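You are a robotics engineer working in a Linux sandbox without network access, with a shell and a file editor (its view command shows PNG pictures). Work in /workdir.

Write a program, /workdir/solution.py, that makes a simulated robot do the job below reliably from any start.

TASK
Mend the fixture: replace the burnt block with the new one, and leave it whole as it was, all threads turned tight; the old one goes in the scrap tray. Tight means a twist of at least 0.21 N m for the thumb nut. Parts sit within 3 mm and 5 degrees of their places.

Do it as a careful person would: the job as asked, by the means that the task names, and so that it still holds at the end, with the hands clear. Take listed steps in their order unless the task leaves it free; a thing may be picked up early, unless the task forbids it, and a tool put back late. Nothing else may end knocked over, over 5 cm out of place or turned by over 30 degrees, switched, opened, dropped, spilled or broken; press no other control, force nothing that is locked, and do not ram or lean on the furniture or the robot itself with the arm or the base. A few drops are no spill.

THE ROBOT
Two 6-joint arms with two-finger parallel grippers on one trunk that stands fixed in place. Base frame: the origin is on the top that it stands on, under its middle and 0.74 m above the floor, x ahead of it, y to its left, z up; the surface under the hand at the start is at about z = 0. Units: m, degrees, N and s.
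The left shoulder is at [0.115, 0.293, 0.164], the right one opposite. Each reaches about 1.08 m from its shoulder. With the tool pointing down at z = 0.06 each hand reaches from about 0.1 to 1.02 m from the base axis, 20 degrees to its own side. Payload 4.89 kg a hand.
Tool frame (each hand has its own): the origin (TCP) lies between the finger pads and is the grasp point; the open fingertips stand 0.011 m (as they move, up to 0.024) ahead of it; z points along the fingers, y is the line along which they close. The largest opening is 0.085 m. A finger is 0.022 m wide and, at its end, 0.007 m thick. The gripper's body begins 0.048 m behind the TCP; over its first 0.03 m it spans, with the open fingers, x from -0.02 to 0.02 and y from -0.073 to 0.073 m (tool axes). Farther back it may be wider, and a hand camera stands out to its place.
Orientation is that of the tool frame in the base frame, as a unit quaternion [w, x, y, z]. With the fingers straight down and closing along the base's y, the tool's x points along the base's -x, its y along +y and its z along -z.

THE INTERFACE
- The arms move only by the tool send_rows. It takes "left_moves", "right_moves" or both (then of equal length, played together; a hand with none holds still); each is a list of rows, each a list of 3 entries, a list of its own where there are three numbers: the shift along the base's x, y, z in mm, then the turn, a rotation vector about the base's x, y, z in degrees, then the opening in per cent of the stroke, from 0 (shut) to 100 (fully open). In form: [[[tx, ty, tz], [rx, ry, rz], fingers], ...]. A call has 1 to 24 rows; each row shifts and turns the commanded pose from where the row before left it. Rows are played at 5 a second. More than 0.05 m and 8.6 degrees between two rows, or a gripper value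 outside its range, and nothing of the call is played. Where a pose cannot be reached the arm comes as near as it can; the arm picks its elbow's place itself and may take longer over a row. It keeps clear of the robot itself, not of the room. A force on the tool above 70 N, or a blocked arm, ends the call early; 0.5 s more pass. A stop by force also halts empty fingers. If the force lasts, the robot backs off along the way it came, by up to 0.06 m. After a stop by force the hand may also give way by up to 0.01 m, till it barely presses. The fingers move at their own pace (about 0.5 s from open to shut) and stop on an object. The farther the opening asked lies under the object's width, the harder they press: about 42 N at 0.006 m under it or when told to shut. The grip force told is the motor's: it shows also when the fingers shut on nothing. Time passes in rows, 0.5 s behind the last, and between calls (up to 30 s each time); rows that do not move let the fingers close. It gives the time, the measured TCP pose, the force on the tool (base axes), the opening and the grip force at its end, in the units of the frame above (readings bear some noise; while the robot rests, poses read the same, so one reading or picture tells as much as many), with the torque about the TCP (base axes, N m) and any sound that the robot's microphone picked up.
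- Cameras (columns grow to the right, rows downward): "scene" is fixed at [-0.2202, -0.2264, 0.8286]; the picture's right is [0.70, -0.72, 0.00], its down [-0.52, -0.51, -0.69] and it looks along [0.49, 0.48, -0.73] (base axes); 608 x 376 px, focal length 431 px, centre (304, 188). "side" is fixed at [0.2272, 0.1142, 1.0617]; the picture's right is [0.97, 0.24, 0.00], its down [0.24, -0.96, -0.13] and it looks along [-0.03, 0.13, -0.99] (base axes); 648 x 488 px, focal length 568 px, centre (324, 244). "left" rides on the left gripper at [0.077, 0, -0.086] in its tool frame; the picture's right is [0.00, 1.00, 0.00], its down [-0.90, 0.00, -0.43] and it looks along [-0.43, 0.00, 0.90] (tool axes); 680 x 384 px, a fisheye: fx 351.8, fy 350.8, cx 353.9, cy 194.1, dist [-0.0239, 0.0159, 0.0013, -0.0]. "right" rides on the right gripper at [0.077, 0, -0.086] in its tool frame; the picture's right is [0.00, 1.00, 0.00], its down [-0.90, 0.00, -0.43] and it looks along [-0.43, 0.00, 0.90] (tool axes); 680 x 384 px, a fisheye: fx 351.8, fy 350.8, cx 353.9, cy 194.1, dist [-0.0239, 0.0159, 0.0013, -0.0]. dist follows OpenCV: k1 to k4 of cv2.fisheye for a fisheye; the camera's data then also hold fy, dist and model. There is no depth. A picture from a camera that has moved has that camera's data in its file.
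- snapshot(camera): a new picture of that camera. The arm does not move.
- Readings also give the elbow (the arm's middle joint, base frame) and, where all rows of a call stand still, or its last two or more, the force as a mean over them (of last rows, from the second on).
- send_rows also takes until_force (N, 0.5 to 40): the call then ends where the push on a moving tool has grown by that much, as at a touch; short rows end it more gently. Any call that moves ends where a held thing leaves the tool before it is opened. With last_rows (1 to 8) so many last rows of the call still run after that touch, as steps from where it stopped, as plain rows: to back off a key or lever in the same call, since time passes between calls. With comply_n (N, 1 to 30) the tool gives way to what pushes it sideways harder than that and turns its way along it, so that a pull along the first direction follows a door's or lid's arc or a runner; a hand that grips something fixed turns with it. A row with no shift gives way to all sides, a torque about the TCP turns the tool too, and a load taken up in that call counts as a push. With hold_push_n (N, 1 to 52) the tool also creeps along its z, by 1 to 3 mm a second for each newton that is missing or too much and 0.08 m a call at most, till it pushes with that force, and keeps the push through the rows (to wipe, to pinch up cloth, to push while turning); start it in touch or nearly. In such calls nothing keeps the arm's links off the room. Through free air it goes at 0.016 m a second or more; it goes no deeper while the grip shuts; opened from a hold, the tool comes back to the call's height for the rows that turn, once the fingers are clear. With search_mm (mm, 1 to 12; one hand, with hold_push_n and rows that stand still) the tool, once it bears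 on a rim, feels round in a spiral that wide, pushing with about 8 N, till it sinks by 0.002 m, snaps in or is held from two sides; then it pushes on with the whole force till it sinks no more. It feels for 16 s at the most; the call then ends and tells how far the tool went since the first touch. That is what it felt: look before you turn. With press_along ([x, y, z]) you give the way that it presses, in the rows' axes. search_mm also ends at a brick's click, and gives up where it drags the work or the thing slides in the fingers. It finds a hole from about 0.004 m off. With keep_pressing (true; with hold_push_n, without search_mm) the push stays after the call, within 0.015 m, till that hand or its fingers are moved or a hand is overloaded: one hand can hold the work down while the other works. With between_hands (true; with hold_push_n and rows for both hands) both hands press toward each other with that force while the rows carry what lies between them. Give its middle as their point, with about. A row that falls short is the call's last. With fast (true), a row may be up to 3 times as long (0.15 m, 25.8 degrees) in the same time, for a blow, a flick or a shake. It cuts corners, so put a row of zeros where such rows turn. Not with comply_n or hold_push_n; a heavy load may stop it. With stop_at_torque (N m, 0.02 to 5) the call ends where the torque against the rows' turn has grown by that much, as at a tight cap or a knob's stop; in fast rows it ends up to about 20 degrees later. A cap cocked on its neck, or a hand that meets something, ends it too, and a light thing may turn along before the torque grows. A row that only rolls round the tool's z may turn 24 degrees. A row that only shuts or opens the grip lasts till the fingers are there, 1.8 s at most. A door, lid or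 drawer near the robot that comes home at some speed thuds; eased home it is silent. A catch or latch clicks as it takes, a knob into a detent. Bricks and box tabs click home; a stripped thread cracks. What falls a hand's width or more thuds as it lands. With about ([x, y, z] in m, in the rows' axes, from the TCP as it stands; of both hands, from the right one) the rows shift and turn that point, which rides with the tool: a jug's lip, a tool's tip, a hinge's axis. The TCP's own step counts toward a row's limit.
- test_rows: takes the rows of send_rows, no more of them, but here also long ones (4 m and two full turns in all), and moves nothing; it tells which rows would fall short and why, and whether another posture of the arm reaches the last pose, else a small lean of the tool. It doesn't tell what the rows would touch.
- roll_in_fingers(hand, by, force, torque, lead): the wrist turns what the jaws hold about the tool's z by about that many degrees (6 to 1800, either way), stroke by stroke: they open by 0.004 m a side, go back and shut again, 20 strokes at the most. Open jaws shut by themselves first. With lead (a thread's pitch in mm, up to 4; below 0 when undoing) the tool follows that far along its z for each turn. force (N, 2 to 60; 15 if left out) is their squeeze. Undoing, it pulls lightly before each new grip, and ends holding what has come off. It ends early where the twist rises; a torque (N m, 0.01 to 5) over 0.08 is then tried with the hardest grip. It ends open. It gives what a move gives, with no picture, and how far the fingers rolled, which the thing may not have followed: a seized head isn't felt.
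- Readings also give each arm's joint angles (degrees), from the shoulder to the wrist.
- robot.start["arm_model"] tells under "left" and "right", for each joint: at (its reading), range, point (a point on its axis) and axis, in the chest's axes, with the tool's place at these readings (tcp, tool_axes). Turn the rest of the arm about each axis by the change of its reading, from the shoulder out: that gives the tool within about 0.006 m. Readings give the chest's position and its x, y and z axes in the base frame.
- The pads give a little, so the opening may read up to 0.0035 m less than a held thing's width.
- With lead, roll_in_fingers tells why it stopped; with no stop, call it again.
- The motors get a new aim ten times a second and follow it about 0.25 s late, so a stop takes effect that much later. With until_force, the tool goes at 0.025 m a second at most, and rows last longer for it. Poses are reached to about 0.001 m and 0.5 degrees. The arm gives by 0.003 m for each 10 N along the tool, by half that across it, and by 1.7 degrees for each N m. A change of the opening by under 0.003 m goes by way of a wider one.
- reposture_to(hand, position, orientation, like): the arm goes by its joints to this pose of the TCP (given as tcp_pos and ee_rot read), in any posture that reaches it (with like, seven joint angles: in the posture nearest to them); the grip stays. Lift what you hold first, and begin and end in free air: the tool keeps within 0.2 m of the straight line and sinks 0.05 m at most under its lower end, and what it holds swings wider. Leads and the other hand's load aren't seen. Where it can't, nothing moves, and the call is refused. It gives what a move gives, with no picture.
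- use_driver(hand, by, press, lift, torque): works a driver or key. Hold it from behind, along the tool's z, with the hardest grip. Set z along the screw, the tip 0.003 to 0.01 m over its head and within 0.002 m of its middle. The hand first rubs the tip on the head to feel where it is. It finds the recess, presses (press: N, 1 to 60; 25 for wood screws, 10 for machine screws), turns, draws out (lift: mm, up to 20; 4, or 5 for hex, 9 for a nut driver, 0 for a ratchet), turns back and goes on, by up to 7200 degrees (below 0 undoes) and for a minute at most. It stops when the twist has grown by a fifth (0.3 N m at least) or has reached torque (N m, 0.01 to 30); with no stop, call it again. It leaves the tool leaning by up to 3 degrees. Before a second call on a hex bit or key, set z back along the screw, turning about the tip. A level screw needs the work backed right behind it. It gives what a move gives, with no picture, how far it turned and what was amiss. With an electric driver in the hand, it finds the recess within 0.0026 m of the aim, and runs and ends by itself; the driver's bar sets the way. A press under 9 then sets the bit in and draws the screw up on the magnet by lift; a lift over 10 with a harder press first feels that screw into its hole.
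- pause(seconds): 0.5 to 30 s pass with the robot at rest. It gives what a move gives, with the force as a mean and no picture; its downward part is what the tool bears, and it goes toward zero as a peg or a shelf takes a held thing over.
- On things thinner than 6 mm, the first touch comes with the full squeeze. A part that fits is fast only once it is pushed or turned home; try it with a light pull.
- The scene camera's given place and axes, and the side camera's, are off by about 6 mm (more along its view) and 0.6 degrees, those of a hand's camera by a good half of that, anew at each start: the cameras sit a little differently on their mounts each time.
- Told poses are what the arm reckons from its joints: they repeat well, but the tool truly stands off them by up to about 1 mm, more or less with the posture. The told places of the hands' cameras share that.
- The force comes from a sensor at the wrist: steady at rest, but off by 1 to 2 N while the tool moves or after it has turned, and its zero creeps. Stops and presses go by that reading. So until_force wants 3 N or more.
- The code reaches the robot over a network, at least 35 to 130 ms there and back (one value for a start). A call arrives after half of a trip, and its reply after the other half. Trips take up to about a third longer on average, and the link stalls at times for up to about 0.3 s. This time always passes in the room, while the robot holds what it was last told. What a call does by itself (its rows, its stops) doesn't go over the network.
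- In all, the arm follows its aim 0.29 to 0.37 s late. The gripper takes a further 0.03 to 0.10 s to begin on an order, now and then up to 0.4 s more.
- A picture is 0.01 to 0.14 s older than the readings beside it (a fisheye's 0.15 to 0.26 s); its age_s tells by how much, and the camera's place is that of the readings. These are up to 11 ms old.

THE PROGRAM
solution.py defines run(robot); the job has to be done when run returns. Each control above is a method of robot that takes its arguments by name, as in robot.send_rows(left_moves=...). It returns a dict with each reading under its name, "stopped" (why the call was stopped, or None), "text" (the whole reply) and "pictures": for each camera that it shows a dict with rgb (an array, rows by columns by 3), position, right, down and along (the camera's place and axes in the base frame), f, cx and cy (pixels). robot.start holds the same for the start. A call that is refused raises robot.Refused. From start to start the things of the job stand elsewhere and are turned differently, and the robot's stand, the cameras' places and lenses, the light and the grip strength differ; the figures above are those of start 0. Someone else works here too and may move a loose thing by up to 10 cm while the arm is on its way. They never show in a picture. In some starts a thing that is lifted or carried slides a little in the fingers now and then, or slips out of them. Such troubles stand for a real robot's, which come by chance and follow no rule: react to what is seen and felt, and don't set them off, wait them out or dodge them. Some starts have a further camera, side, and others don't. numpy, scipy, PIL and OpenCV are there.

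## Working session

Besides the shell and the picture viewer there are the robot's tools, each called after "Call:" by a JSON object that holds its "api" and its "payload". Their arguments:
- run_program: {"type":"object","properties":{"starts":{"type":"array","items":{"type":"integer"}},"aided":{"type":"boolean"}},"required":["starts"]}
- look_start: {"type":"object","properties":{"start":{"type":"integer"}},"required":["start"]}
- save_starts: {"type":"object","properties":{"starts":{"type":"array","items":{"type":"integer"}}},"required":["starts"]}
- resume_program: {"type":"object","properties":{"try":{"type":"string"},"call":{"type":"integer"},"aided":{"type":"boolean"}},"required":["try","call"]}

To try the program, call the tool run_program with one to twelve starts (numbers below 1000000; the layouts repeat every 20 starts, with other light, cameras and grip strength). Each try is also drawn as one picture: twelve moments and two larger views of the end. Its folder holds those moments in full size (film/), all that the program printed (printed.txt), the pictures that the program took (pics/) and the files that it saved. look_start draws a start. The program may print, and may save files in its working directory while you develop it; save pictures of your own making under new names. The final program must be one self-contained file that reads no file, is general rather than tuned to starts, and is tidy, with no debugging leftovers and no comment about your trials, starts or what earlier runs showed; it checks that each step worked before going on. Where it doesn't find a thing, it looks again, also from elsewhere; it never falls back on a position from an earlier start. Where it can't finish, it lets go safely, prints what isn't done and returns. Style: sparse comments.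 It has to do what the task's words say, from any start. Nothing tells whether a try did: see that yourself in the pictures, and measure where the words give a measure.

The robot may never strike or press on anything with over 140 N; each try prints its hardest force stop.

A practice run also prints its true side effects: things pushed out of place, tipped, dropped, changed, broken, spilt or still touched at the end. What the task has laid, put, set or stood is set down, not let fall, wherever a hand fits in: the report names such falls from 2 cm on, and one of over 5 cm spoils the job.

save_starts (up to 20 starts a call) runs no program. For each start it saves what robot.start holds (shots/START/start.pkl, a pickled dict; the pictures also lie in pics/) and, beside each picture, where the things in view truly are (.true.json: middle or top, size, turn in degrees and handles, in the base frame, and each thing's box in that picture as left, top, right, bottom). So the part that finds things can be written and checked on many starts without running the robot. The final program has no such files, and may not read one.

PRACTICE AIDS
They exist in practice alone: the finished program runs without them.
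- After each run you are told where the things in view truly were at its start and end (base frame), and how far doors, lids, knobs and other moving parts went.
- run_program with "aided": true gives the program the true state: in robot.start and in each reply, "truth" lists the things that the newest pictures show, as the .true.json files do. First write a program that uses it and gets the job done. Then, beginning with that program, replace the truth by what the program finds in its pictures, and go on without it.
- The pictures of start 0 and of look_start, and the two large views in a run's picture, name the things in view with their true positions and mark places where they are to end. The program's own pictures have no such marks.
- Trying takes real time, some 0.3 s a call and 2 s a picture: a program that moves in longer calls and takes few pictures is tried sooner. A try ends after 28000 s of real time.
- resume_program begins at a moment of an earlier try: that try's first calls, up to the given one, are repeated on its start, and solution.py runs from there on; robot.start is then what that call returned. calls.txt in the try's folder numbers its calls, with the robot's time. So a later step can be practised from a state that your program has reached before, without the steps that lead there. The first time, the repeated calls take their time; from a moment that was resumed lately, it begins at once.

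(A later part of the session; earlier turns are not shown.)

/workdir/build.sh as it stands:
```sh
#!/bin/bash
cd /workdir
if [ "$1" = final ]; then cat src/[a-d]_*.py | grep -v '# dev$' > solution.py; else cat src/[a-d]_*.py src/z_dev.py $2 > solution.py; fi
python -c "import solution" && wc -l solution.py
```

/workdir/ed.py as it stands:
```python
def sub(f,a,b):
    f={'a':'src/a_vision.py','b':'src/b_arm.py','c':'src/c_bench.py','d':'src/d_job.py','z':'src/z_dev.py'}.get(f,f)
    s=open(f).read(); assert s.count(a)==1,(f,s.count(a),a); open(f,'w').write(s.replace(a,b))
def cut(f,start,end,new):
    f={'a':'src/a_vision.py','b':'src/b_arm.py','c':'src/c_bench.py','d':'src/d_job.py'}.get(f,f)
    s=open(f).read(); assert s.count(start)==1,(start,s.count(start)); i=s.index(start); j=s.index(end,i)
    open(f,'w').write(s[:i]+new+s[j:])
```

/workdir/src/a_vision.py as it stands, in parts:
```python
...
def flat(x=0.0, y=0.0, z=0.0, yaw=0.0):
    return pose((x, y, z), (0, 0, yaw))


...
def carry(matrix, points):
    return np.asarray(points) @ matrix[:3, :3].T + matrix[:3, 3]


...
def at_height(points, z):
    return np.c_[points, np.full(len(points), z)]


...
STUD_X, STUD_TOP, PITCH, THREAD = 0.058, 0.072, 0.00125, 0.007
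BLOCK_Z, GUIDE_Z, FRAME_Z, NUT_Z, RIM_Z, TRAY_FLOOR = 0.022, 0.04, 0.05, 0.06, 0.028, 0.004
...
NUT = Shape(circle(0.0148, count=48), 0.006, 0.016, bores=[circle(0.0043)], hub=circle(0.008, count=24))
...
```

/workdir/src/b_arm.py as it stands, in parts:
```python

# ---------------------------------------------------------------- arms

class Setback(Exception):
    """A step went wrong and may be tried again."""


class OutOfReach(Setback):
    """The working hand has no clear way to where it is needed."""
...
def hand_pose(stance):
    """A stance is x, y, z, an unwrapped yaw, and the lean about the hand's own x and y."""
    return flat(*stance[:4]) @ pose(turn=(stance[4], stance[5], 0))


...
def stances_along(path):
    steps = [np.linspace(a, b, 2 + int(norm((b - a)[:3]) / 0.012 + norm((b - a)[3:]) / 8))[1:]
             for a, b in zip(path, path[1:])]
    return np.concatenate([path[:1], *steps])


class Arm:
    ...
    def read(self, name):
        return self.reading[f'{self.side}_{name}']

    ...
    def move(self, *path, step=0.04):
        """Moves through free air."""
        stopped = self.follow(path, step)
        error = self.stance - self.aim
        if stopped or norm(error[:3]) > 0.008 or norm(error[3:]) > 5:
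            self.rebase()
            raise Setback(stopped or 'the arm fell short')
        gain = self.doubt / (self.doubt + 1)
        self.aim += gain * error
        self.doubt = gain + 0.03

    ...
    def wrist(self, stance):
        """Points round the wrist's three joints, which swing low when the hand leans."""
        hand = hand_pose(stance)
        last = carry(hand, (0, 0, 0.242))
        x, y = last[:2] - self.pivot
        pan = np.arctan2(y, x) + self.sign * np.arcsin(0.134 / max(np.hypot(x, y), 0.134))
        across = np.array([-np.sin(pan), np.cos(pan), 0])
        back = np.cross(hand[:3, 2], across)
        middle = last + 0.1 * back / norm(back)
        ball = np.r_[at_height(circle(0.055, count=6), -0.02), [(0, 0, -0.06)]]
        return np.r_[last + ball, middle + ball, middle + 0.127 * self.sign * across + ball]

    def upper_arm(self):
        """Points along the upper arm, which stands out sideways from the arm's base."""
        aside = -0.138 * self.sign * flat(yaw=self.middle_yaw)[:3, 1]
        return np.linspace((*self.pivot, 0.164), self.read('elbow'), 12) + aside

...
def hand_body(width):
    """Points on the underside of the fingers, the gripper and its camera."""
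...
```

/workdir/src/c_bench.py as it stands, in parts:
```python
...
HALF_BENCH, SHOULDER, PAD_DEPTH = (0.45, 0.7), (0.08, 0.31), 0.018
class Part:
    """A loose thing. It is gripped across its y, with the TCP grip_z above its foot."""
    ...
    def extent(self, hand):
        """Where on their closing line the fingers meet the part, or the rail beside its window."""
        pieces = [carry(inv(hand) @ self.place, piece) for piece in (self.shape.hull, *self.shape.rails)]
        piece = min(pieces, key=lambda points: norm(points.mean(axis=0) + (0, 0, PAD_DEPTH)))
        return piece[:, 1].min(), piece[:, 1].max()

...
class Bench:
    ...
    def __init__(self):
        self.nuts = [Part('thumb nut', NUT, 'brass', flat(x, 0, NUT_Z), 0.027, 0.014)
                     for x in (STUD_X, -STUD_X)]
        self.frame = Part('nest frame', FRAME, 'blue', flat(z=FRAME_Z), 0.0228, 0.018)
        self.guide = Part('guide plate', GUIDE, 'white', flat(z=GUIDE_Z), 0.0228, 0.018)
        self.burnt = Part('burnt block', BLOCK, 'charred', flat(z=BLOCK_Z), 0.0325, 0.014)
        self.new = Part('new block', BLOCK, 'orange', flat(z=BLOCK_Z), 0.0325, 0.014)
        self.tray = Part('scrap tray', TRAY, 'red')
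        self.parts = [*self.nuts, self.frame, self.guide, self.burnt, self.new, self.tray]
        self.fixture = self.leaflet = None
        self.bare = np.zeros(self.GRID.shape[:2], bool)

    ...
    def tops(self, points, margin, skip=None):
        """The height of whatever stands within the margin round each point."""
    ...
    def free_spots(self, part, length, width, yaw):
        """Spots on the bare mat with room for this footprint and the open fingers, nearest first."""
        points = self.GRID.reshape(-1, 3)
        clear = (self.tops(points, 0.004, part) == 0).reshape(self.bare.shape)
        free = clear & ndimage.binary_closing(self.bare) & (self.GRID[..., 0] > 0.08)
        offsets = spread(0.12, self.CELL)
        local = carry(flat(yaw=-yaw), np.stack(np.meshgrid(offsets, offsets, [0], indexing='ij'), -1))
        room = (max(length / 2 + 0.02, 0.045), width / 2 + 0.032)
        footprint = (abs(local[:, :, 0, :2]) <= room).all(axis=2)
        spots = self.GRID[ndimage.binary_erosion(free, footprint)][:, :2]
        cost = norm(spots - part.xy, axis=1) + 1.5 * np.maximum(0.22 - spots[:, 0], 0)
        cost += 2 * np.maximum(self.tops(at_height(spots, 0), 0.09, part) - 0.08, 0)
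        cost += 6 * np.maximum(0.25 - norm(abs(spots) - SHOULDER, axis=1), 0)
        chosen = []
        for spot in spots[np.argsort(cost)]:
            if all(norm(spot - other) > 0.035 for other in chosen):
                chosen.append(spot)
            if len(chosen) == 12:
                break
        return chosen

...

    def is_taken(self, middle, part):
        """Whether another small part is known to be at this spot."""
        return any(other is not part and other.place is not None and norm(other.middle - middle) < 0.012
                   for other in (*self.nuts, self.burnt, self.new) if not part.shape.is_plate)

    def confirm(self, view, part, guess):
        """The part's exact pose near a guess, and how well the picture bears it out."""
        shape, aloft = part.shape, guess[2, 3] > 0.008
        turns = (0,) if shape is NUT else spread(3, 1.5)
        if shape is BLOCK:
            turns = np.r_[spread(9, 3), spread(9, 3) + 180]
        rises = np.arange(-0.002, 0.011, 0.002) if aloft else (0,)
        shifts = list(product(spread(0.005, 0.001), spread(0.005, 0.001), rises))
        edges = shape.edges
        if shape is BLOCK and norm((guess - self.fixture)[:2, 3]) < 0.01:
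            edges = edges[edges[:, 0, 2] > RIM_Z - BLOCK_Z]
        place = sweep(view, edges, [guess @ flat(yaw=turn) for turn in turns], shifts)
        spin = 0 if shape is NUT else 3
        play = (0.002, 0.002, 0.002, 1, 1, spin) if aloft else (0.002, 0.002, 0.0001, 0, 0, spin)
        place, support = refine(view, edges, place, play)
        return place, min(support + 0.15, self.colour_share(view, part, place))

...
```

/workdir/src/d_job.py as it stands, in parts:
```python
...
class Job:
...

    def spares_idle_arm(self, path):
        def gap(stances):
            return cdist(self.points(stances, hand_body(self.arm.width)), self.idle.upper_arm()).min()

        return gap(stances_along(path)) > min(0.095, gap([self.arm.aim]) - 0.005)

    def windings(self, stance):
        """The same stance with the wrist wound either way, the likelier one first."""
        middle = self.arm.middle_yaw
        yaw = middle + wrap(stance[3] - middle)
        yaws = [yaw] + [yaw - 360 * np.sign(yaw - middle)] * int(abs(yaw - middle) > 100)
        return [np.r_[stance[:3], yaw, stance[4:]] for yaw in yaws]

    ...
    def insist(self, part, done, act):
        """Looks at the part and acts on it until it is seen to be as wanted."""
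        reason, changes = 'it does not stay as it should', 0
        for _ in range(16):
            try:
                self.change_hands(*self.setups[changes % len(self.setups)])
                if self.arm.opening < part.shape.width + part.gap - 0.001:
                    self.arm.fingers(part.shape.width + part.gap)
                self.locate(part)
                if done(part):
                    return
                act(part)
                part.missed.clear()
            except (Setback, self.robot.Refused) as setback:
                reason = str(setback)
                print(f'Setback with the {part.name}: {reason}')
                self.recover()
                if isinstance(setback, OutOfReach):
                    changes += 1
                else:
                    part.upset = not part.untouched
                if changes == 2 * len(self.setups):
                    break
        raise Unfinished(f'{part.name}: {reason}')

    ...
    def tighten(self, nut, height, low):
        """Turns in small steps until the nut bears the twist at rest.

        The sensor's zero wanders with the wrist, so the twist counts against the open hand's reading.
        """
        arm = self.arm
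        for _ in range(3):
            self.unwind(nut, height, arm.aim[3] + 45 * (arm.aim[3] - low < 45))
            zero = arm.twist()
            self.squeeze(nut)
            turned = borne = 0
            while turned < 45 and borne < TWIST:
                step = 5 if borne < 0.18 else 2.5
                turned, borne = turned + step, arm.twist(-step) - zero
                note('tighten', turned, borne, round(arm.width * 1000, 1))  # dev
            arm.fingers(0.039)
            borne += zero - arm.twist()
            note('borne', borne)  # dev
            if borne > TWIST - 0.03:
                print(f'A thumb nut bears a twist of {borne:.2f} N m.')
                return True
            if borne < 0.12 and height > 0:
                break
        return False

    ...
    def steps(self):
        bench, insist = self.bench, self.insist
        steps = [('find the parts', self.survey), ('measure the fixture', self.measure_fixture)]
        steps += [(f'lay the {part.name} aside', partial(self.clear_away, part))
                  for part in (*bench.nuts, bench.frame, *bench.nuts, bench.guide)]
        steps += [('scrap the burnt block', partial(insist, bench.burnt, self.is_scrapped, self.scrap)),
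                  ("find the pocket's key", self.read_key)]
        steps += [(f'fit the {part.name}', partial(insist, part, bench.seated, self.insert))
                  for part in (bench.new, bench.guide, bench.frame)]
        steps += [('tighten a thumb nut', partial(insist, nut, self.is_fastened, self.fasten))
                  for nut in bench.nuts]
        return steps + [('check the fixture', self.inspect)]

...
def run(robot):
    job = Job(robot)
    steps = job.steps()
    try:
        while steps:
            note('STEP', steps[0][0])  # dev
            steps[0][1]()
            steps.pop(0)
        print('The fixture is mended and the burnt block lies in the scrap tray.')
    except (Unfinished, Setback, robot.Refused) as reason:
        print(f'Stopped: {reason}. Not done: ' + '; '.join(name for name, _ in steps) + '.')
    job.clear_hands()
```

```bash
cd /workdir && cat src/a_vision.py
```

```text
"""Mends the fixture: takes it apart, swaps the burnt block for the new one and builds it up again.

Poses are 4 x 4 matrices in the base frame. A part's origin is the middle of its foot. A hand's
frame is its tool frame turned z up: the fingers close along y and the camera sits on the -x side.
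"""
import re
from contextlib import suppress
from functools import partial
from itertools import islice, product

import cv2
import numpy as np
from numpy.linalg import inv, norm
from scipy import ndimage
from scipy.optimize import least_squares, minimize
from scipy.spatial.distance import cdist
from scipy.spatial.transform import Rotation


# ---------------------------------------------------------------- geometry

def pose(shift=(0, 0, 0), turn=(0, 0, 0)):
    matrix = np.eye(4)
    matrix[:3, :3] = Rotation.from_rotvec(turn, degrees=True).as_matrix()
    matrix[:3, 3] = shift
    return matrix


def flat(x=0.0, y=0.0, z=0.0, yaw=0.0):
    return pose((x, y, z), (0, 0, yaw))


def nudged(matrix, shift=(0, 0, 0), turn=(0, 0, 0)):
    """The pose shifted and turned about its own origin, in the base's axes."""
    return pose(matrix[:3, 3] + shift, turn) @ pose(-matrix[:3, 3]) @ matrix


def carry(matrix, points):
    return np.asarray(points) @ matrix[:3, :3].T + matrix[:3, 3]


def yaw_of(matrix):
    return np.degrees(np.arctan2(matrix[1, 0] - matrix[0, 1], matrix[0, 0] + matrix[1, 1]))


def tilt_of(matrix):
    return np.degrees(np.arccos(np.clip(matrix[2, 2], -1, 1)))


def level_across(axis):
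    """The level direction at right angles to this one."""
    return flat(yaw=np.degrees(np.arctan2(axis[1], axis[0])))[:3, 1]


def wrap(angle, period=360):
    return (angle + period / 2) % period - period / 2


def spread(half, step):
    count = int(round(half / step))
    return np.arange(-count, count + 1) * step


def rectangle(length, width):
    return np.array([[1, 1], [-1, 1], [-1, -1], [1, -1]]) * [length / 2, width / 2]


def circle(radius, x=0.0, count=12):
    angles = np.linspace(0, 2 * np.pi, count, endpoint=False)
    return np.c_[x + radius * np.cos(angles), radius * np.sin(angles)]


def walk(polygon, step):
    """Evenly spaced points along a closed polygon, with their directions."""
    points, directions = [], []
    for a, b in zip(polygon, np.roll(polygon, -1, axis=0)):
        count = max(1, int(norm(b - a) / step))
        points += [a + (b - a) * (i + 0.5) / count for i in range(count)]
        directions += [(b - a) / norm(b - a)] * count
    return np.array(points), np.array(directions)


def at_height(points, z):
    return np.c_[points, np.full(len(points), z)]


def box(length, width, height, x=0.0, y=0.0):
    corners = rectangle(length, width) + (x, y)
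    return np.r_[at_height(corners, 0), at_height(corners, height)]


def depth_in(polygon, point):
    return cv2.pointPolygonTest(np.float32(polygon * 1000), np.multiply(point, 1000.0), True) / 1000


class Shape:
    """A prism with holes. An edge sample holds its place, its direction and two face normals."""

    def __init__(self, outline, low, high, window=None, bores=(), hub=None, height=None, rounding=0.0):
        self.outline, self.low, self.high = outline, low, high
        self.height = height or high
        self.length, self.width = np.ptp(outline, axis=0)
        self.is_plate = window is not None
        holes = [*bores] if window is None else [window[::-1], *bores]
        samples = []
        for polygon in (outline, *holes):
            inset = rounding if polygon is outline else 0.0
            for point, (dx, dy) in zip(*walk(polygon, 0.002)):
                for z, up in ((high, 1), (low * (polygon is outline), -1)):
                    side = (0, 0, up) if any(polygon is bore for bore in bores) else (dy, -dx, 0)
                    place = np.array([*point, z]) - inset * np.array([dy, -dx, up])
                    samples.append([place, (dx, dy, 0), (0, 0, up), side])
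        if hub is not None:
            samples += [[(*point, 0), (*way, 0), (0, 0, -1), (0, 0, -1)]
                        for point, way in zip(*walk(hub, 0.002))]
        self.edges = np.array(samples)
        rim = np.r_[outline, walk(outline, 0.01)[0]]
        foot = at_height(outline if hub is None else hub, 0)
        self.hull = np.r_[at_height(rim, low), at_height(rim, high), foot]
        self.bulk = np.r_[at_height(rim, low), at_height(rim, self.height), at_height(rim / 2, 0)]
        self.middle = np.array([0, 0, (low + high) / 2])
        self.rails = []
        if self.is_plate:
            width = np.ptp(window[:, 1])
            self.rails = [box(0.022, (self.width - width) / 2, high, 0, side * (self.width + width) / 4)
                          for side in (1, -1)]
        grid = product(spread(self.length / 2, 0.004), spread(self.width / 2, 0.004))
        self.face = at_height([point for point in grid if depth_in(outline, point) > 0.002 and
                               all(depth_in(hole, point) < -0.002 for hole in holes)], high)

    def edges_at(self, x, z):
        edges = self.edges.copy()
        edges[:, 0] += (x, 0, z)
        return edges


STUD_X, STUD_TOP, PITCH, THREAD = 0.058, 0.072, 0.00125, 0.007
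BLOCK_Z, GUIDE_Z, FRAME_Z, NUT_Z, RIM_Z, TRAY_FLOOR = 0.022, 0.04, 0.05, 0.06, 0.028, 0.004
BORES = [circle(0.0046, STUD_X), circle(0.0046, -STUD_X)]
NUT = Shape(circle(0.0148, count=48), 0.006, 0.016, bores=[circle(0.0043)], hub=circle(0.008, count=24))
FRAME = Shape(rectangle(0.14, 0.05), 0, 0.01, rectangle(0.049, 0.035), BORES, rounding=0.0003)
GUIDE = Shape(rectangle(0.14, 0.05), 0, 0.01, rectangle(0.036, 0.024), BORES, rounding=0.0002)
BLOCK = Shape(np.array([[22, 15], [-22, 15], [-22, -15], [15, -15], [22, -8]]) / 1000,
              0, 0.018, height=0.024, rounding=0.00015)
TRAY = Shape(rectangle(0.11, 0.1), 0, 0.025)
TRAY_SOLIDS = [box(0.11, 0.1, TRAY_FLOOR), *(box(0.006, 0.1, 0.025, x) for x in (-0.052, 0.052)),
               *(box(0.11, 0.006, 0.025, 0, y) for y in (-0.047, 0.047))]
BASE = rectangle(0.17, 0.08)
FIXTURE_SOLIDS = [box(0.17, 0.08, BLOCK_Z), box(0.055, 0.041, RIM_Z),
                  *(box(0.016, 0.016, GUIDE_Z, x) for x in (STUD_X, -STUD_X)),
                  *(box(0.008, 0.008, STUD_TOP, x) for x in (STUD_X, -STUD_X))]
LEAFLET = np.array([[0, 0.21, 0], [0, -0.21, 0], [0.135, -0.21, 0.265], [0.135, 0.21, 0.265]])
WHOLE_FIXTURE = np.r_[FRAME.edges_at(0, FRAME_Z)[abs(FRAME.edges[:, 0, 0]) < 0.04],
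                      NUT.edges_at(STUD_X, NUT_Z), NUT.edges_at(-STUD_X, NUT_Z)]
POCKET_MARK = (0.0205, -0.0135, 0.026)


def finger_reach(width):
    """How far the fingertips stand below the TCP at this opening."""
    return np.interp(width, (0, 0.03, 0.05, 0.068, 0.085), (0.0243, 0.0239, 0.0212, 0.017, 0.0113))


# ---------------------------------------------------------------- vision

# Tests on log(R/G), log(B/G) and log(G), each relative to the mat.
COLOURS = {
    'mat': lambda r, b, g: (abs(r) < 0.1) & (abs(b) < 0.09) & (g > -1.0),
    'blue': lambda r, b, g: (b > 0.25) & (b - r > 0.35),
    'brass': lambda r, b, g: (b < -0.09) & (r > 0.08) & (r < 0.5),
    'orange': lambda r, b, g: (b < -0.1) & (r > 0.38 - 0.4 * g.clip(0)),
    'white': lambda r, b, g: (r > 0.12) & (r < 0.36) & (b > 0.035) & (b < 0.22) & (g > -0.3),
    'paper': lambda r, b, g: (r > 0.12) & (r < 0.36) & (b > -0.06) & (b < 0.18) & (g > -0.45),
    'red': lambda r, b, g: (r > 0.6) & (b > -0.08),
    'charred': lambda r, b, g: (r > 0.17) & (r < 0.62) & (g < -0.42),
}


class View:
    """One picture of a hand camera; trim corrects the camera's told place, axes and lens."""

    def __init__(self, picture, hand, width, trim):
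        self.told = np.eye(4)
        self.told[:3] = np.array([picture[k] for k in ('right', 'down', 'along', 'position')]).T
        self.lens = np.array([picture[k] for k in ('f', 'fy', 'cx', 'cy')])
        self.dist = np.array(picture['dist'], float)
        self.hand = hand
        self.adjust(trim)
        rgb = np.asarray(picture['rgb'], np.float32)
        self.size = rgb.shape[:2]
        self.sharp = cv2.GaussianBlur(rgb, (0, 0), 0.7)
        logs = np.log(cv2.GaussianBlur(rgb, (0, 0), 1.0) + 6)
        red, green, blue = np.moveaxis(logs, 2, 0)
        mat = (green > red + 0.08) & (green > blue - 0.02) & (green > np.log(50))
        logs = logs - np.median(logs[mat] if mat.any() else logs.reshape(-1, 3), axis=0)
        red, green, blue = np.moveaxis(logs, 2, 0)
        self.tints = np.array([red - green, blue - green, green])
        soft = np.log(cv2.GaussianBlur(rgb, (0, 0), 1.5) + 20)
        self.slopes = np.stack(np.gradient(soft, axis=(1, 0)), axis=-1)
        self.blind = self.finger_mask(width)

    def adjust(self, trim):
        self.camera = self.told @ pose(trim[:3], trim[3:6])
        self.focal = self.lens[:2] * (1 + trim[6])
        self.centre = self.lens[2:] + trim[7:9]

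    def radius(self, angle):
        return angle * np.polyval([*self.dist[::-1], 1], angle ** 2)

    def pixels(self, local):
        across = np.hypot(local[..., 0], local[..., 1]) + 1e-12
        scale = self.radius(np.minimum(np.arctan2(across, local[..., 2]), 1.6)) / across
        return local[..., :2] * scale[..., None] * self.focal + self.centre

    def project(self, points):
        return self.pixels(carry(inv(self.camera), points))

    def on_plane(self, pixels, z):
        plane = (np.asarray(pixels, float) - self.centre) / self.focal
        radii = norm(plane, axis=1) + 1e-12
        table = np.linspace(0, 1.6, 400)
        angles = np.interp(radii, self.radius(table), table)
        rays = np.c_[plane * (np.sin(angles) / radii)[:, None], np.cos(angles)]
        rays = rays @ self.camera[:3, :3].T
        lengths = (z - self.camera[2, 3]) / np.minimum(rays[:, 2], -0.05)
        return (self.camera[:3, 3] + rays * lengths[:, None])[:, :2]

    def index(self, pixels):
        columns, rows = np.moveaxis(np.rint(pixels).astype(int), -1, 0)
        return rows.clip(0, self.size[0] - 1), columns.clip(0, self.size[1] - 1)

    def cover(self, points):
        """Mask of the convex body with these points."""
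        mask = np.zeros(self.size, np.uint8)
        cv2.fillConvexPoly(mask, cv2.convexHull(np.rint(self.project(points)).astype(np.int32)), 1)
        return mask > 0

    def cover_flat(self, corners):
        """Mask of a large flat polygon, whose sides the lens bends."""
        steps = np.linspace(0, 1, 8, endpoint=False)[:, None]
        rim = np.concatenate([a + steps * (b - a) for a, b in zip(corners, np.roll(corners, -1, 0))])
        mask = np.zeros(self.size, np.uint8)
        cv2.fillPoly(mask, [np.rint(self.project(rim) * 8).astype(np.int32)], 1, shift=3)
        return mask > 0

    def finger_mask(self, width):
        mask = np.ones(self.size, bool)
        mask[3:-3, 3:-3] = False
        tip, inner = -finger_reach(width), width / 2
        for side in (1, -1):
            pad = product((-0.012, 0.012), (side * (inner - 0.001), side * (inner + 0.011)),
                          (tip - 0.001, tip + 0.05))
            link = product((-0.02, 0.02), (side * (inner + 0.006), side * (inner + 0.032)),
                           (tip + 0.039, tip + 0.07))
            knuckle = product((-0.02, 0.02), (side * (inner + 0.01), side * 0.078),
                              (tip + 0.056, tip + 0.1))
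            for corners in (pad, link, knuckle):
                mask |= self.cover(carry(self.hand, list(corners)))
        return mask

    def mask(self, colour):
        return COLOURS[colour](*self.tints) & ~self.blind

    def tint_at(self, points):
        rows, columns = self.index(self.project(points))
        return self.tints[:, rows, columns]

    def facing(self, edges, place):
        """The edge samples that face the camera: model points, pixels and pixel normals."""
        local = inv(self.camera) @ place
        points, directions = edges[:, 0], edges[:, 1]
        sight = inv(local)[:3, 3] - points
        facing = np.einsum('nkj,nj->nk', edges[:, 2:], sight / norm(sight, axis=1)[:, None])
        seen = facing.max(axis=1) > 0.2
        points, directions = points[seen], directions[seen]
        pixels = self.pixels(carry(local, points))
        along = self.pixels(carry(local, points + 1e-4 * directions)) - pixels
        along /= norm(along, axis=1)[:, None] + 1e-12
        return points, pixels, along[:, ::-1] * (1, -1)

    def nearest_edges(self, pixels, normals, reach):
        """Offsets along the normals to the clearest edge within reach, and its contrast."""
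        steps = spread(reach + 1, 0.5)
        spots = (pixels[:, None] + steps[:, None] * normals[:, None]).astype(np.float32)
        profile = cv2.remap(self.sharp, spots[..., 0], spots[..., 1], cv2.INTER_CUBIC)
        slope, steps = norm(profile[:, 2:] - profile[:, :-2], axis=2), steps[2:-2]
        before, here, after = slope[:, :-2], slope[:, 1:-1], slope[:, 2:]
        peaks = np.where((here >= before) & (here > after), here, 0)
        best = np.arange(len(pixels)), np.argmax(peaks * np.exp(-(steps / reach) ** 2), axis=1)
        bend = np.minimum(before[best] - 2 * here[best] + after[best], -1e-6)
        between = np.clip(0.25 * (before[best] - after[best]) / bend, -0.25, 0.25)
        return steps[best[1]] + between, peaks[best]


def patches(mask, least=40):
    """Outlines of the connected patches in a mask, largest first."""
    closed = cv2.morphologyEx(mask.astype(np.uint8), cv2.MORPH_CLOSE, np.ones((5, 5), np.uint8))
    opened = cv2.morphologyEx(closed, cv2.MORPH_OPEN, np.ones((3, 3), np.uint8))
    outlines = cv2.findContours(opened, cv2.RETR_EXTERNAL, cv2.CHAIN_APPROX_NONE)[0]
    outlines = sorted(outlines, key=cv2.contourArea, reverse=True)
    return [outline[:, 0] for outline in outlines if cv2.contourArea(outline) >= least]


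def filled(outlines, size):
    return cv2.drawContours(np.zeros(size, np.uint8), outlines, -1, 1, cv2.FILLED) > 0


def bounding_box(points):
    """Middle, length, width and yaw of the smallest rectangle round these points."""
    middle, (length, width), yaw = cv2.minAreaRect((points[:, :2] * 1000).astype(np.float32))
    if length < width:
        length, width, yaw = width, length, yaw + 90
    return np.array(middle) / 1000, length / 1000, width / 1000, yaw


def overlay(masks, render, guesses, stride):
    """Slides and turns a silhouette until it covers each view's mask; gives its pose and the overlap."""
    gains = {view: np.where(view.blind, 0, np.where(mask, 1, -1)) for view, mask in masks.items()}
    results = []
    for guess in guesses:
        def moved(change):
            return nudged(guess, (change[0] * stride, change[1] * stride, 0), (0, 0, change[2] * 12))

        def cost(change):
            place = moved(change)
            return -sum(gain[render(view, place)].sum() for view, gain in gains.items())

        simplex = np.r_[np.zeros((1, 3)), np.eye(3)]
        best = minimize(cost, simplex[0], method='Nelder-Mead', options={
            'initial_simplex': simplex, 'xatol': 0.03, 'fatol': np.inf, 'maxfev': 160})
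        results.append((best.fun, moved(best.x)))
    place = min(results, key=lambda result: result[0])[1]
    pairs = np.hstack([np.array([render(view, place), mask])[:, ~view.blind] for view, mask in masks.items()])
    return place, pairs.all(axis=0).sum() / max(pairs.any(axis=0).sum(), 1)


def sweep(view, edges, places, shifts):
    """The one of these places, moved by one of these shifts, whose edges match the picture best."""
    best = (-1.0, places[0])
    moves = np.asarray(shifts) @ view.camera[:3, :3]
    for place in places:
        points, _, normals = view.facing(edges, place)
        stride = 1 + len(points) // 140
        points, normals = points[::stride], normals[::stride]
        spots = view.index(view.pixels(carry(inv(view.camera) @ place, points) + moves[:, None]))
        slopes = view.slopes[spots]
        across = norm(np.einsum('snck,nk->snc', slopes, normals), axis=2)
        along = norm(np.einsum('snck,nk->snc', slopes, normals[:, ::-1] * (1, -1)), axis=2)
        match = np.maximum(across - 1.5 * along, 0)
        scores = np.where(view.blind[spots], 0.25, match / (match + 0.04)).mean(axis=1)
        if scores.max() > best[0]:
            best = (scores.max(), pose(shifts[int(scores.argmax())]) @ place)
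    return best[1]


def fit_edges(views, edges, model, numbers):
    """Fits the numbers, scaled to a unit prior; model(numbers, view) is the shape's pose there.

    Gives the numbers and the share of the shape's edges that the pictures bear out.
    """
    support = 0.0
    for reach in (4, 2.5, 1.5, 1.5):
        matches, total = [], 0
        for view in views:
            points, pixels, normals = view.facing(edges, model(numbers, view))
            offsets, contrast = view.nearest_edges(pixels, normals, reach)
            open_to_view = ~view.blind[view.index(pixels)]
            keep = open_to_view & (contrast > 2.5)
            total += max(open_to_view.sum(), 0.4 * len(points))
            aims = pixels + offsets[:, None] * normals
            weights = np.minimum(contrast / 12, 1)
            matches.append((view, points[keep], aims[keep], normals[keep], weights[keep]))

        def gaps(values):
            return np.concatenate([
                ((view.project(carry(model(values, view), points)) - aims) * normals).sum(axis=1)
                for view, points, aims, normals, _ in matches])

        def residuals(values):
            errors = gaps(values)
            softened = errors / np.sqrt(1 + (errors / (0.5 * reach)) ** 2)
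            return np.r_[softened * np.concatenate([match[4] for match in matches]), values]

        numbers = least_squares(residuals, numbers, max_nfev=12).x
        support = (abs(gaps(numbers)) < 0.8).sum() / total
    return numbers, support


def refine(view, edges, place, play):
    """Edge fit about a place; play is the prior spread along its axes (m) and about them (degrees)."""
    def model(numbers, _):
        change = numbers * play
        return place @ pose(change[:3], change[3:])

    numbers, support = fit_edges([view], edges, model, np.zeros(6))
    return model(numbers, view), support


def likely_middles(views, masks, shape, near):
    """The spots round a point where the masks of all the views meet in a lump of the shape's size."""
    step = 0.004
    axes = near[0] + spread(0.14, step), near[1] + spread(0.14, step), np.arange(-0.008, 0.11, step)
    grid = np.stack(np.meshgrid(*axes, indexing='ij'), axis=-1)
    votes = np.mean([np.where(view.blind, 0.5, mask)[view.index(view.project(grid))]
                     for view, mask in zip(views, masks)], axis=0) ** 3
    size = np.array([shape.length / 3, shape.length / 3, 0.004]) / step
    lumps = ndimage.gaussian_filter(votes, size) - ndimage.gaussian_filter(votes, size * (2, 2, 1))
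    peaks = (lumps == ndimage.maximum_filter(lumps, 7)) & (lumps > max(0.4 * lumps.max(), 0.03))
    return grid[peaks][np.argsort(-lumps[peaks])]


def fit_silhouettes(views, masks, shape, middle):
    """Poses near this middle, however turned, whose silhouettes follow the masks' rims; best first."""
    points = shape.hull - shape.middle
    ball = middle + Rotation.random(200, 0).apply((0, 0, norm(points, axis=1).max() + 0.008))
    gaps, rims = [], []
    for view, mask in zip(views, masks):
        outside = ~(mask | view.blind)
        gaps.append(ndimage.distance_transform_edt(outside))
        rim = np.argwhere(mask & ndimage.binary_dilation(outside) & view.cover(ball))[:, ::-1]
        rims.append(np.random.default_rng(0).permutation(rim)[:100])

    def misfits(place):
        errors = []
        for view, gap, rim in zip(views, gaps, rims):
            pixels = view.project(carry(place, points))
            corners = pixels[cv2.convexHull(np.float32(pixels), returnPoints=False)[:, 0]]
            normals = (np.roll(corners, -1, axis=0) - corners)[:, ::-1] * (1, -1)
            normals /= norm(normals, axis=1)[:, None] + 1e-12
            errors.append((rim @ normals.T - (corners * normals).sum(axis=1)).max(axis=1))
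            errors.append(ndimage.map_coordinates(gap, pixels.T[::-1], order=1, mode='nearest'))
        return np.concatenate(errors)

    def fitted(guess):
        def placed(numbers):
            return nudged(guess, numbers[:3] * 0.003, numbers[3:] * 6)

        def softened(numbers):
            errors = misfits(placed(numbers))
            return np.sign(errors) * np.sqrt(np.log1p((errors / 3) ** 2))

        fit = least_squares(softened, np.zeros(6), bounds=(-8, 8), max_nfev=20)
        return fit.cost, placed(fit.x) @ pose(-shape.middle)

    guesses = [pose(middle, turn) for turn in Rotation.random(600, 0).as_rotvec(degrees=True)]
    guesses.sort(key=lambda guess: np.log1p(abs(misfits(guess)) / 3).sum())
    fits = sorted(map(fitted, guesses[:8] + guesses[8:120:14]), key=lambda fit: fit[0])
    note('    fits', [(round(c), round(tilt_of(p))) for c, p in fits])  # dev
    return [place for _, place in fits]


def on_nearest_face(place, shape):
    """The pose tipped about the shape's middle until one of its axes is plumb."""
    axis = place[:3, abs(place[2, :3]).argmax()]
    tip = Rotation.align_vectors([(0, 0, np.sign(axis[2]))], [axis])[0].as_rotvec(degrees=True)
    return nudged(place @ pose(shape.middle), turn=tip) @ pose(-shape.middle)


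def fit_freely(views, shape, guesses):
    """Edge fit in all six freedoms, from the best guess and its half turns; gives pose and support."""
    def fitted(guess, turn=(0, 0, 0)):
        def model(numbers, _):
            change = numbers * (0.002, 0.002, 0.002, 5, 5, 5)
            return guess @ pose(shape.middle, turn) @ pose(change[:3], change[3:]) @ pose(-shape.middle)

        numbers, support = fit_edges(views, shape.edges, model, np.zeros(6))
        place = model(numbers, None)
        count = sum(len(view.facing(shape.edges, place)[0]) for view in views)
        note('    variant', place, count * (support - 0.5), support)  # dev
        return count * (support - 0.5), place, support

    axes, unlike = slice(2 if shape is NUT else 0, 3), []
    for guess in (option for guess in guesses for option in (guess, on_nearest_face(guess, shape))):
        if all(abs(np.diag(inv(other) @ guess)[axes]).min() < 0.99 for other in unlike):
            unlike.append(guess)
    rough = max(map(fitted, unlike[:8]), key=lambda fit: fit[2])[1]
    return max((fitted(rough, turn) for turn in 180 * np.eye(4, 3)), key=lambda fit: fit[0])[1:]


def calibrate(views, guess):
    """The camera's trim and the fixture's pose that best explain these views of the whole fixture."""
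    priors = np.array([0.002, 0.002, 0.005, 0.15, 0.15, 0.2, 0.005, 0.7, 0.7, 0.01, 0.01, 5])
    marks = at_height(FRAME.outline * 0.6, NUT_Z + 0.006)
    shifts = list(product(spread(0.0135, 0.0015), spread(0.0135, 0.0015), spread(0.012, 0.004)))
    sighted = []
    for view in views:
        place = sweep(view, WHOLE_FIXTURE, [guess @ flat(yaw=a) for a in spread(3, 1.5)], shifts)
        place, _ = refine(view, WHOLE_FIXTURE, place, (0.003, 0.003, 0.004, 0.5, 0.5, 2))
        sighted.append(view.project(carry(place, marks)))

    def model(numbers, view):
        values = numbers * priors
        view.adjust(values[:9])
        return guess @ flat(values[9], values[10], 0, values[11])

    def residuals(numbers):
        places = [model(numbers, view) for view in views]
        pixels = [view.project(carry(place, marks)) for view, place in zip(views, places)]
        return np.r_[np.ravel(np.subtract(pixels, sighted)), numbers]

    rough = least_squares(residuals, np.zeros(12), loss='soft_l1', f_scale=2).x
    numbers, support = fit_edges(views, WHOLE_FIXTURE, model, rough)
    return (numbers * priors)[:9], model(numbers, views[0]), support


def redder_end(view, place, mark):
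    """By how much a mark's spot is redder than the spot half a turn round."""
    spot = at_height(np.r_[circle(0.0007, count=6), circle(0.0016)], 0) + mark
    scores = [np.sort(view.tint_at(carry(place @ flat(yaw=yaw), spot))[0])[-6:].mean()
              for yaw in (0, 180)]
    return scores[0] - scores[1]
```

```bash
cd /workdir && cat dev/x_slip.py dev/x_check.py ed.py lg.sh; ls; ls -d runs/* tries/* 2>/dev/null | tail -20
```

```text
_S = {'n': 0}
_play = Arm.play
def _slip_play(self, rows, **options):
    job = _L['job']
    if 'rng' not in _S: _S['rng'] = np.random.default_rng(int(abs(self.robot.start['right_tcp_pos'][0]) * 1e4) + _SEED)
    rng = _S['rng']
    side = [i for i, r in enumerate(rows) if np.hypot(*r[0][:2]) > 2]
    if job.held and not job.held.upset and not options and len(side) >= 3 and _S['n'] < _MAX and rng.random() < _P[job.held.name]:
        _S['n'] += 1
        k = rng.integers(1, side[-1] + 2) if rng.random() < 0.4 else (rng.integers(1, side[0] + 2) if job.held.z > 0.015 else side[-1] + rng.integers(0, 2))
        keep = self.opening
        wide = float(100 * min(self.width + 0.006, 0.085) / 0.085)
        _play(self, rows[:k] + [[r[0], r[1], wide] for r in rows[k:k + 2]] + [[[0, 0, 0], [0, 0, 0], wide]])
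        _play(self, self.rest(2))
        note('INJECT', job.held.name, np.round(self.stance[:3] * 1000))
        return 'injected: the held thing left the tool'
    return _play(self, rows, **options)
Arm.play = _slip_play
_lar = Job.look_all_round
def _spy_lar(self, part):
    ok = _lar(self, part)
    ts = [t for t in (_L['truth'] or []) if t['name'].startswith(part.name)]
    if ts:
        t = min(ts, key=lambda t: norm(t['centre'] - part.middle))
        note('TRUTH', part.name, ok, 'err', np.round((carry(part.place, (0, 0, part.shape.height / 2)) - t['centre']) * 1000), 'tilt', round(tilt_of(part.place)), t['tilt'], t['centre'])
    return ok
Job.look_all_round = _spy_lar
_SEED, _MAX, _P = 2, 9, {'thumb nut': 0.5, 'nest frame': 0.35, 'guide plate': 0.35, 'burnt block': 0.5, 'new block': 0.5}

def _breakaway(job, nut):
    arm = job.arm
    job.locate(nut)
    job.close_on_stud(nut)
    job.unwind(nut, 0, arm.aim[3])
    zero = arm.twist()
    job.squeeze(nut)
    out = [round(zero - arm.twist(1.5), 2) for _ in range(14)]
    arm.fingers(0.043)
    print('breakaway', out)
    job.back_off()
_inspect = Job.inspect
def _check(self):
    _inspect(self)
    self.robot.pause(seconds=30)
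    for nut in self.bench.nuts: _breakaway(self, nut)
Job.inspect = _check
_mf = Job.measure_fixture
def _check0(self):
    _mf(self)
    self.change_hands(*self.setups[0])
    _breakaway(self, self.bench.nuts[0])
Job.measure_fixture = _check0
def sub(f,a,b):
    f={'a':'src/a_vision.py','b':'src/b_arm.py','c':'src/c_bench.py','d':'src/d_job.py','z':'src/z_dev.py'}.get(f,f)
    s=open(f).read(); assert s.count(a)==1,(f,s.count(a),a); open(f,'w').write(s.replace(a,b))
def cut(f,start,end,new):
    f={'a':'src/a_vision.py','b':'src/b_arm.py','c':'src/c_bench.py','d':'src/d_job.py'}.get(f,f)
    s=open(f).read(); assert s.count(start)==1,(start,s.count(start)); i=s.index(start); j=s.index(end,i)
    open(f,'w').write(s[:i]+new+s[j:])
#!/bin/bash
# lg.sh run t0 t1 [all]
awk -v a=$2 -v b=$3 '$1>=a && $1<=b' /workdir/runs/$1/log.txt | { if [ -z "$4" ]; then grep -v '^[0-9]* \. [cn]'; else cat; fi; } | sed "s/hand would fall short//; s/no clear posture reaches the last pose from here/NOPOST/; s/; the commanded pose.*//; s/stopped in row//; s/until_force/uf/; s/the arm would//" | cut -c1-${5:-170}
build.sh
dev
e1.py
e2.py
e3.py
e4.py
e5.py
e6.py
e7.py
e8.py
e9.py
ed.py
lg.sh
m.py
mm.py
mont.py
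mounts.pkl
ortho.py
pics
runs
shots
solution.py
src
start0
t1.py
t10.py
t11.py
t12.py
t13.py
t14.py
t15.py
t2.py
t2b.py
t3.py
t4.py
t5.py
t6.py
t7.py
t8.py
t9.py
t_col.py
tv.py
tw.py
v
runs/012_start18
runs/012_start22
runs/012_start23
runs/012_start36
runs/012_start9
runs/013_start27
runs/013_start35
runs/013_start41
runs/013_start44
runs/014_start20
runs/014_start24
runs/014_start31
runs/014_start39
runs/014_start47
runs/015_start25
runs/015_start26
runs/015_start28
runs/015_start32
runs/015_start56
runs/015_start61
```

```bash
cd /workdir && cp -r src dev/src_015 && cat > e10.py <<'EOF'
from ed import *
cut('c','    def is_taken(self','    def confirm(','''    def is_taken(self, middle, part):
        """Whether a small part seen at this spot would be another one that is known to be there."""
        small = (*self.nuts, self.burnt, self.new)
        return part in small and any(other is not part and norm(other.middle - middle) < 0.012
                                     for other in small)

''')
sub('c','for piece in (self.shape.hull, *self.shape.rails)]','for piece in (self.shape.bulk, *self.shape.rails)]')
cut('d','    def spares_idle_arm(self','    def windings(','''    def spares_robot(self, path):
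        """Whether the hand keeps off the idle arm and off its own base, or at least comes no nearer."""
        def gaps(stances):
            points = self.points(stances, hand_body(self.arm.width))
            wrists = np.array([carry(hand_pose(stance), WRIST) for stance in stances])
            return np.array([cdist(points, self.idle.upper_arm()).min(),
                             norm(wrists[:, :2] - self.arm.pivot, axis=1).min()])

        return all(gaps(stances_along(path)) > np.minimum((0.095, 0.23), gaps([self.arm.aim]) - 0.005))

''')
s=open('src/d_job.py').read().replace('spares_idle_arm','spares_robot'); open('src/d_job.py','w').write(s)
sub('b','last = carry(hand, (0, 0, 0.242))','last = carry(hand, WRIST)')
sub('b','''# ---------------------------------------------------------------- arms

''','''# ---------------------------------------------------------------- arms

WRIST = (0, 0, 0.242)


''')
sub('b',"raise Setback(stopped or 'the arm fell short')","raise Setback(stopped) if stopped else OutOfReach('the arm fell short')")
sub('c','''        cost += 2 * np.maximum(self.tops(at_height(spots, 0), 0.09, part) - 0.08, 0)
        cost += 6 * np.maximum(0.25 - norm(abs(spots) - SHOULDER, axis=1), 0)
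''','''        for margin, weight in ((0.09, 2), (0.18, 3 * part.upset)):
            cost += weight * np.maximum(self.tops(at_height(spots, 0), margin, part) - 0.08, 0)
        from_shoulder = np.minimum(abs(spots), (np.inf, SHOULDER[1])) - SHOULDER
        cost += 6 * np.maximum(0.25 - norm(from_shoulder, axis=1), 0)
''')
sub('d','''        for _ in range(16):
            try:
                self.change_hands''','''        for _ in range(24):
            try:
                self.change_hands''')
EOF
python e10.py && sed -i '/^_mf = Job.measure_fixture/,$d' dev/x_check.py && ./build.sh dev dev/x_check.py && grep -h "fell short\|blocked" runs/01[0-5]*/printed.txt | sort | uniq -c
```

```text
1913 solution.py
      1 Setback with the new block: the arm fell short
     12 Setback with the thumb nut: the arm fell short
      1 Stopped: thumb nut: the arm fell short. Not done: lay the thumb nut aside; lay the thumb nut aside; lay the nest frame aside; lay the thumb nut aside; lay the thumb nut aside; lay the guide plate aside; scrap the burnt block; find the pocket's key; fit the new block; fit the guide plate; fit the nest frame; tighten a thumb nut; tighten a thumb nut; check the fixture.
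```

```bash
cd /workdir && grep -l "fell short" runs/01[0-5]*/printed.txt; for r in $(grep -l "thumb nut: the arm fell short" runs/015*/printed.txt); do d=$(dirname $r); tail -32 $d/log.txt | cut -c1-230; done
```

```text
runs/010_start16/printed.txt
runs/015_start61/printed.txt
434 . noreach left hand would fall short: row 1, 2 (row 1: the arm would meet the robot's body; short by 0.046 m and 70.0 degrees; another posture of the arm reaches the last pose)
434 . noreach left hand would fall short: row 1, 2 (row 1: the arm would meet the robot's body; short by 0.046 m and 46.0 degrees; another posture of the arm reaches the last pose)
434 . noreach left hand would fall short: row 1, 2 (row 1: the arm would meet the robot's body; short by 0.046 m and 95.0 degrees; another posture of the arm reaches the last pose)
434 . noreach left hand would fall short: row 1, 2 (row 1: the arm would meet the robot's body; short by 0.035 m and 70.0 degrees; another posture of the arm reaches the last pose)
436 . c480 l  [271. 484.8 116.5] j -60.50 65.20 F [-0.3, 0.1, 0.2] Tz 0.00 w 84.80 g 0.10 
437 . c481 l {'until_force': 15} [271. 484.8 116.5] j -60.50 65.20 F [-0.1, 0.0, 0.0] Tz 0.00 w 84.80 g 0.00 
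438 . c482 l  [271. 484.8 116.5] j -60.50 65.20 F [0.0, -0.3, 0.1] Tz 0.01 w 84.80 g 0.00 
438 . noreach left hand would fall short: row 1, 2 (row 1: the arm would meet the robot's body; short by 0.046 m and 70.0 degrees; another posture of the arm reaches the last pose)
438 . noreach left hand would fall short: row 1, 2 (row 1: the arm would meet the robot's body; short by 0.046 m and 46.0 degrees; another posture of the arm reaches the last pose)
438 . noreach left hand would fall short: row 1, 2 (row 1: the arm would meet the robot's body; short by 0.046 m and 95.0 degrees; another posture of the arm reaches the last pose)
438 . noreach left hand would fall short: row 1, 2 (row 1: the arm would meet the robot's body; short by 0.035 m and 70.0 degrees; another posture of the arm reaches the last pose)
439 . c488 l  [271. 484.8 116.5] j -60.50 65.20 F [-0.1, 0.1, 0.0] Tz 0.00 w 84.80 g 0.10 
440 . c489 l {'until_force': 15} [271. 484.8 116.5] j -60.50 65.20 F [0.1, 0.1, -0.1] Tz 0.00 w 84.80 g 0.00 
441 . c490 l  [271. 484.8 116.5] j -60.50 65.20 F [0.2, -0.3, 0.1] Tz 0.00 w 84.80 g 0.00 
441 . noreach left hand would fall short: row 1, 2 (row 1: the arm would meet the robot's body; short by 0.046 m and 70.0 degrees; another posture of the arm reaches the last pose)
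441 . noreach left hand would fall short: row 1, 2 (row 1: the arm would meet the robot's body; short by 0.046 m and 46.0 degrees; another posture of the arm reaches the last pose)
441 . noreach left hand would fall short: row 1, 2 (row 1: the arm would meet the robot's body; short by 0.046 m and 95.0 degrees; another posture of the arm reaches the last pose)
441 . noreach left hand would fall short: row 1, 2 (row 1: the arm would meet the robot's body; short by 0.035 m and 70.0 degrees; another posture of the arm reaches the last pose)
442 . c496 l  [271. 484.8 116.5] j -60.50 65.20 F [0.3, -0.2, 0.3] Tz 0.00 w 84.80 g 0.10 
443 . c497 l {'until_force': 15} [271. 484.8 116.5] j -60.50 65.20 F [0.0, 0.1, -0.3] Tz 0.00 w 84.80 g 0.00 
444 . c498 l  [271. 484.8 116.5] j -60.50 65.20 F [0.1, -0.1, -0.3] Tz 0.00 w 84.80 g 0.00 
444 . noreach left hand would fall short: row 1, 2 (row 1: the arm would meet the robot's body; short by 0.046 m and 70.0 degrees; another posture of the arm reaches the last pose)
444 . noreach left hand would fall short: row 1, 2 (row 1: the arm would meet the robot's body; short by 0.046 m and 46.0 degrees; another posture of the arm reaches the last pose)
444 . noreach left hand would fall short: row 1, 2 (row 1: the arm would meet the robot's body; short by 0.046 m and 95.0 degrees; another posture of the arm reaches the last pose)
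444 . noreach left hand would fall short: row 1, 2 (row 1: the arm would meet the robot's body; short by 0.035 m and 70.0 degrees; another posture of the arm reaches the last pose)
446 . c504 l  [271. 484.8 116.5] j -60.50 65.20 F [0.2, -0.1, -0.1] Tz 0.00 w 84.80 g 0.20 
447 . c505 l {'until_force': 15} [271. 484.8 116.5] j -60.50 65.20 F [-0.1, -0.2, 0.1] Tz 0.00 w 84.80 g 0.10 
447 . noreach left hand would fall short: row 1, 2, 3 (row 1: the arm would meet the robot's body; short by 0.172 m and 63.0 degrees; another posture of the arm reaches the last pose)
449 . c508 r  [ 440.1 -309.8 579.7] j -3.60 -3.50 F [-1.1, 1.4, 0.2] Tz 0.07 w 84.80 g 0.10 
454 . c510 l  [440. 310.3 576.4] j -3.70 -3.70 F [1.9, -1.8, 6.9] Tz -0.15 w 84.80 g 0.10 
455 . c511 l  [440.6 310.4 576.3] j -3.70 -3.80 F [1.5, -1.8, 7.1] Tz -0.16 w 84.80 g 0.00 
455 END
```

```bash
cd /workdir && cat > e11.py <<'EOF'
from ed import *
sub('c','''        self.nuts = [Part('thumb nut', NUT, 'brass', flat(x, 0, NUT_Z), 0.027, 0.014)
                     for x in (STUD_X, -STUD_X)]''','''        self.nuts = [Part(f'{which} thumb nut', NUT, 'brass', flat(x, 0, NUT_Z), 0.027, 0.014)
                     for which, x in (('first', STUD_X), ('second', -STUD_X))]''')
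sub('d',"steps += [('tighten a thumb nut', partial","steps += [(f'tighten the {nut.name}', partial")
sub('d',"print(f'A thumb nut bears a twist of {borne:.2f} N m.')","print(f'The {nut.name} bears a twist of {borne:.2f} N m.')")
sub('d',"'; '.join(name for name, _ in steps) + '.')","'; '.join(dict(steps)) + '.')")
EOF
python e11.py && ./build.sh dev dev/x_check.py
```

```text
1913 solution.py
```

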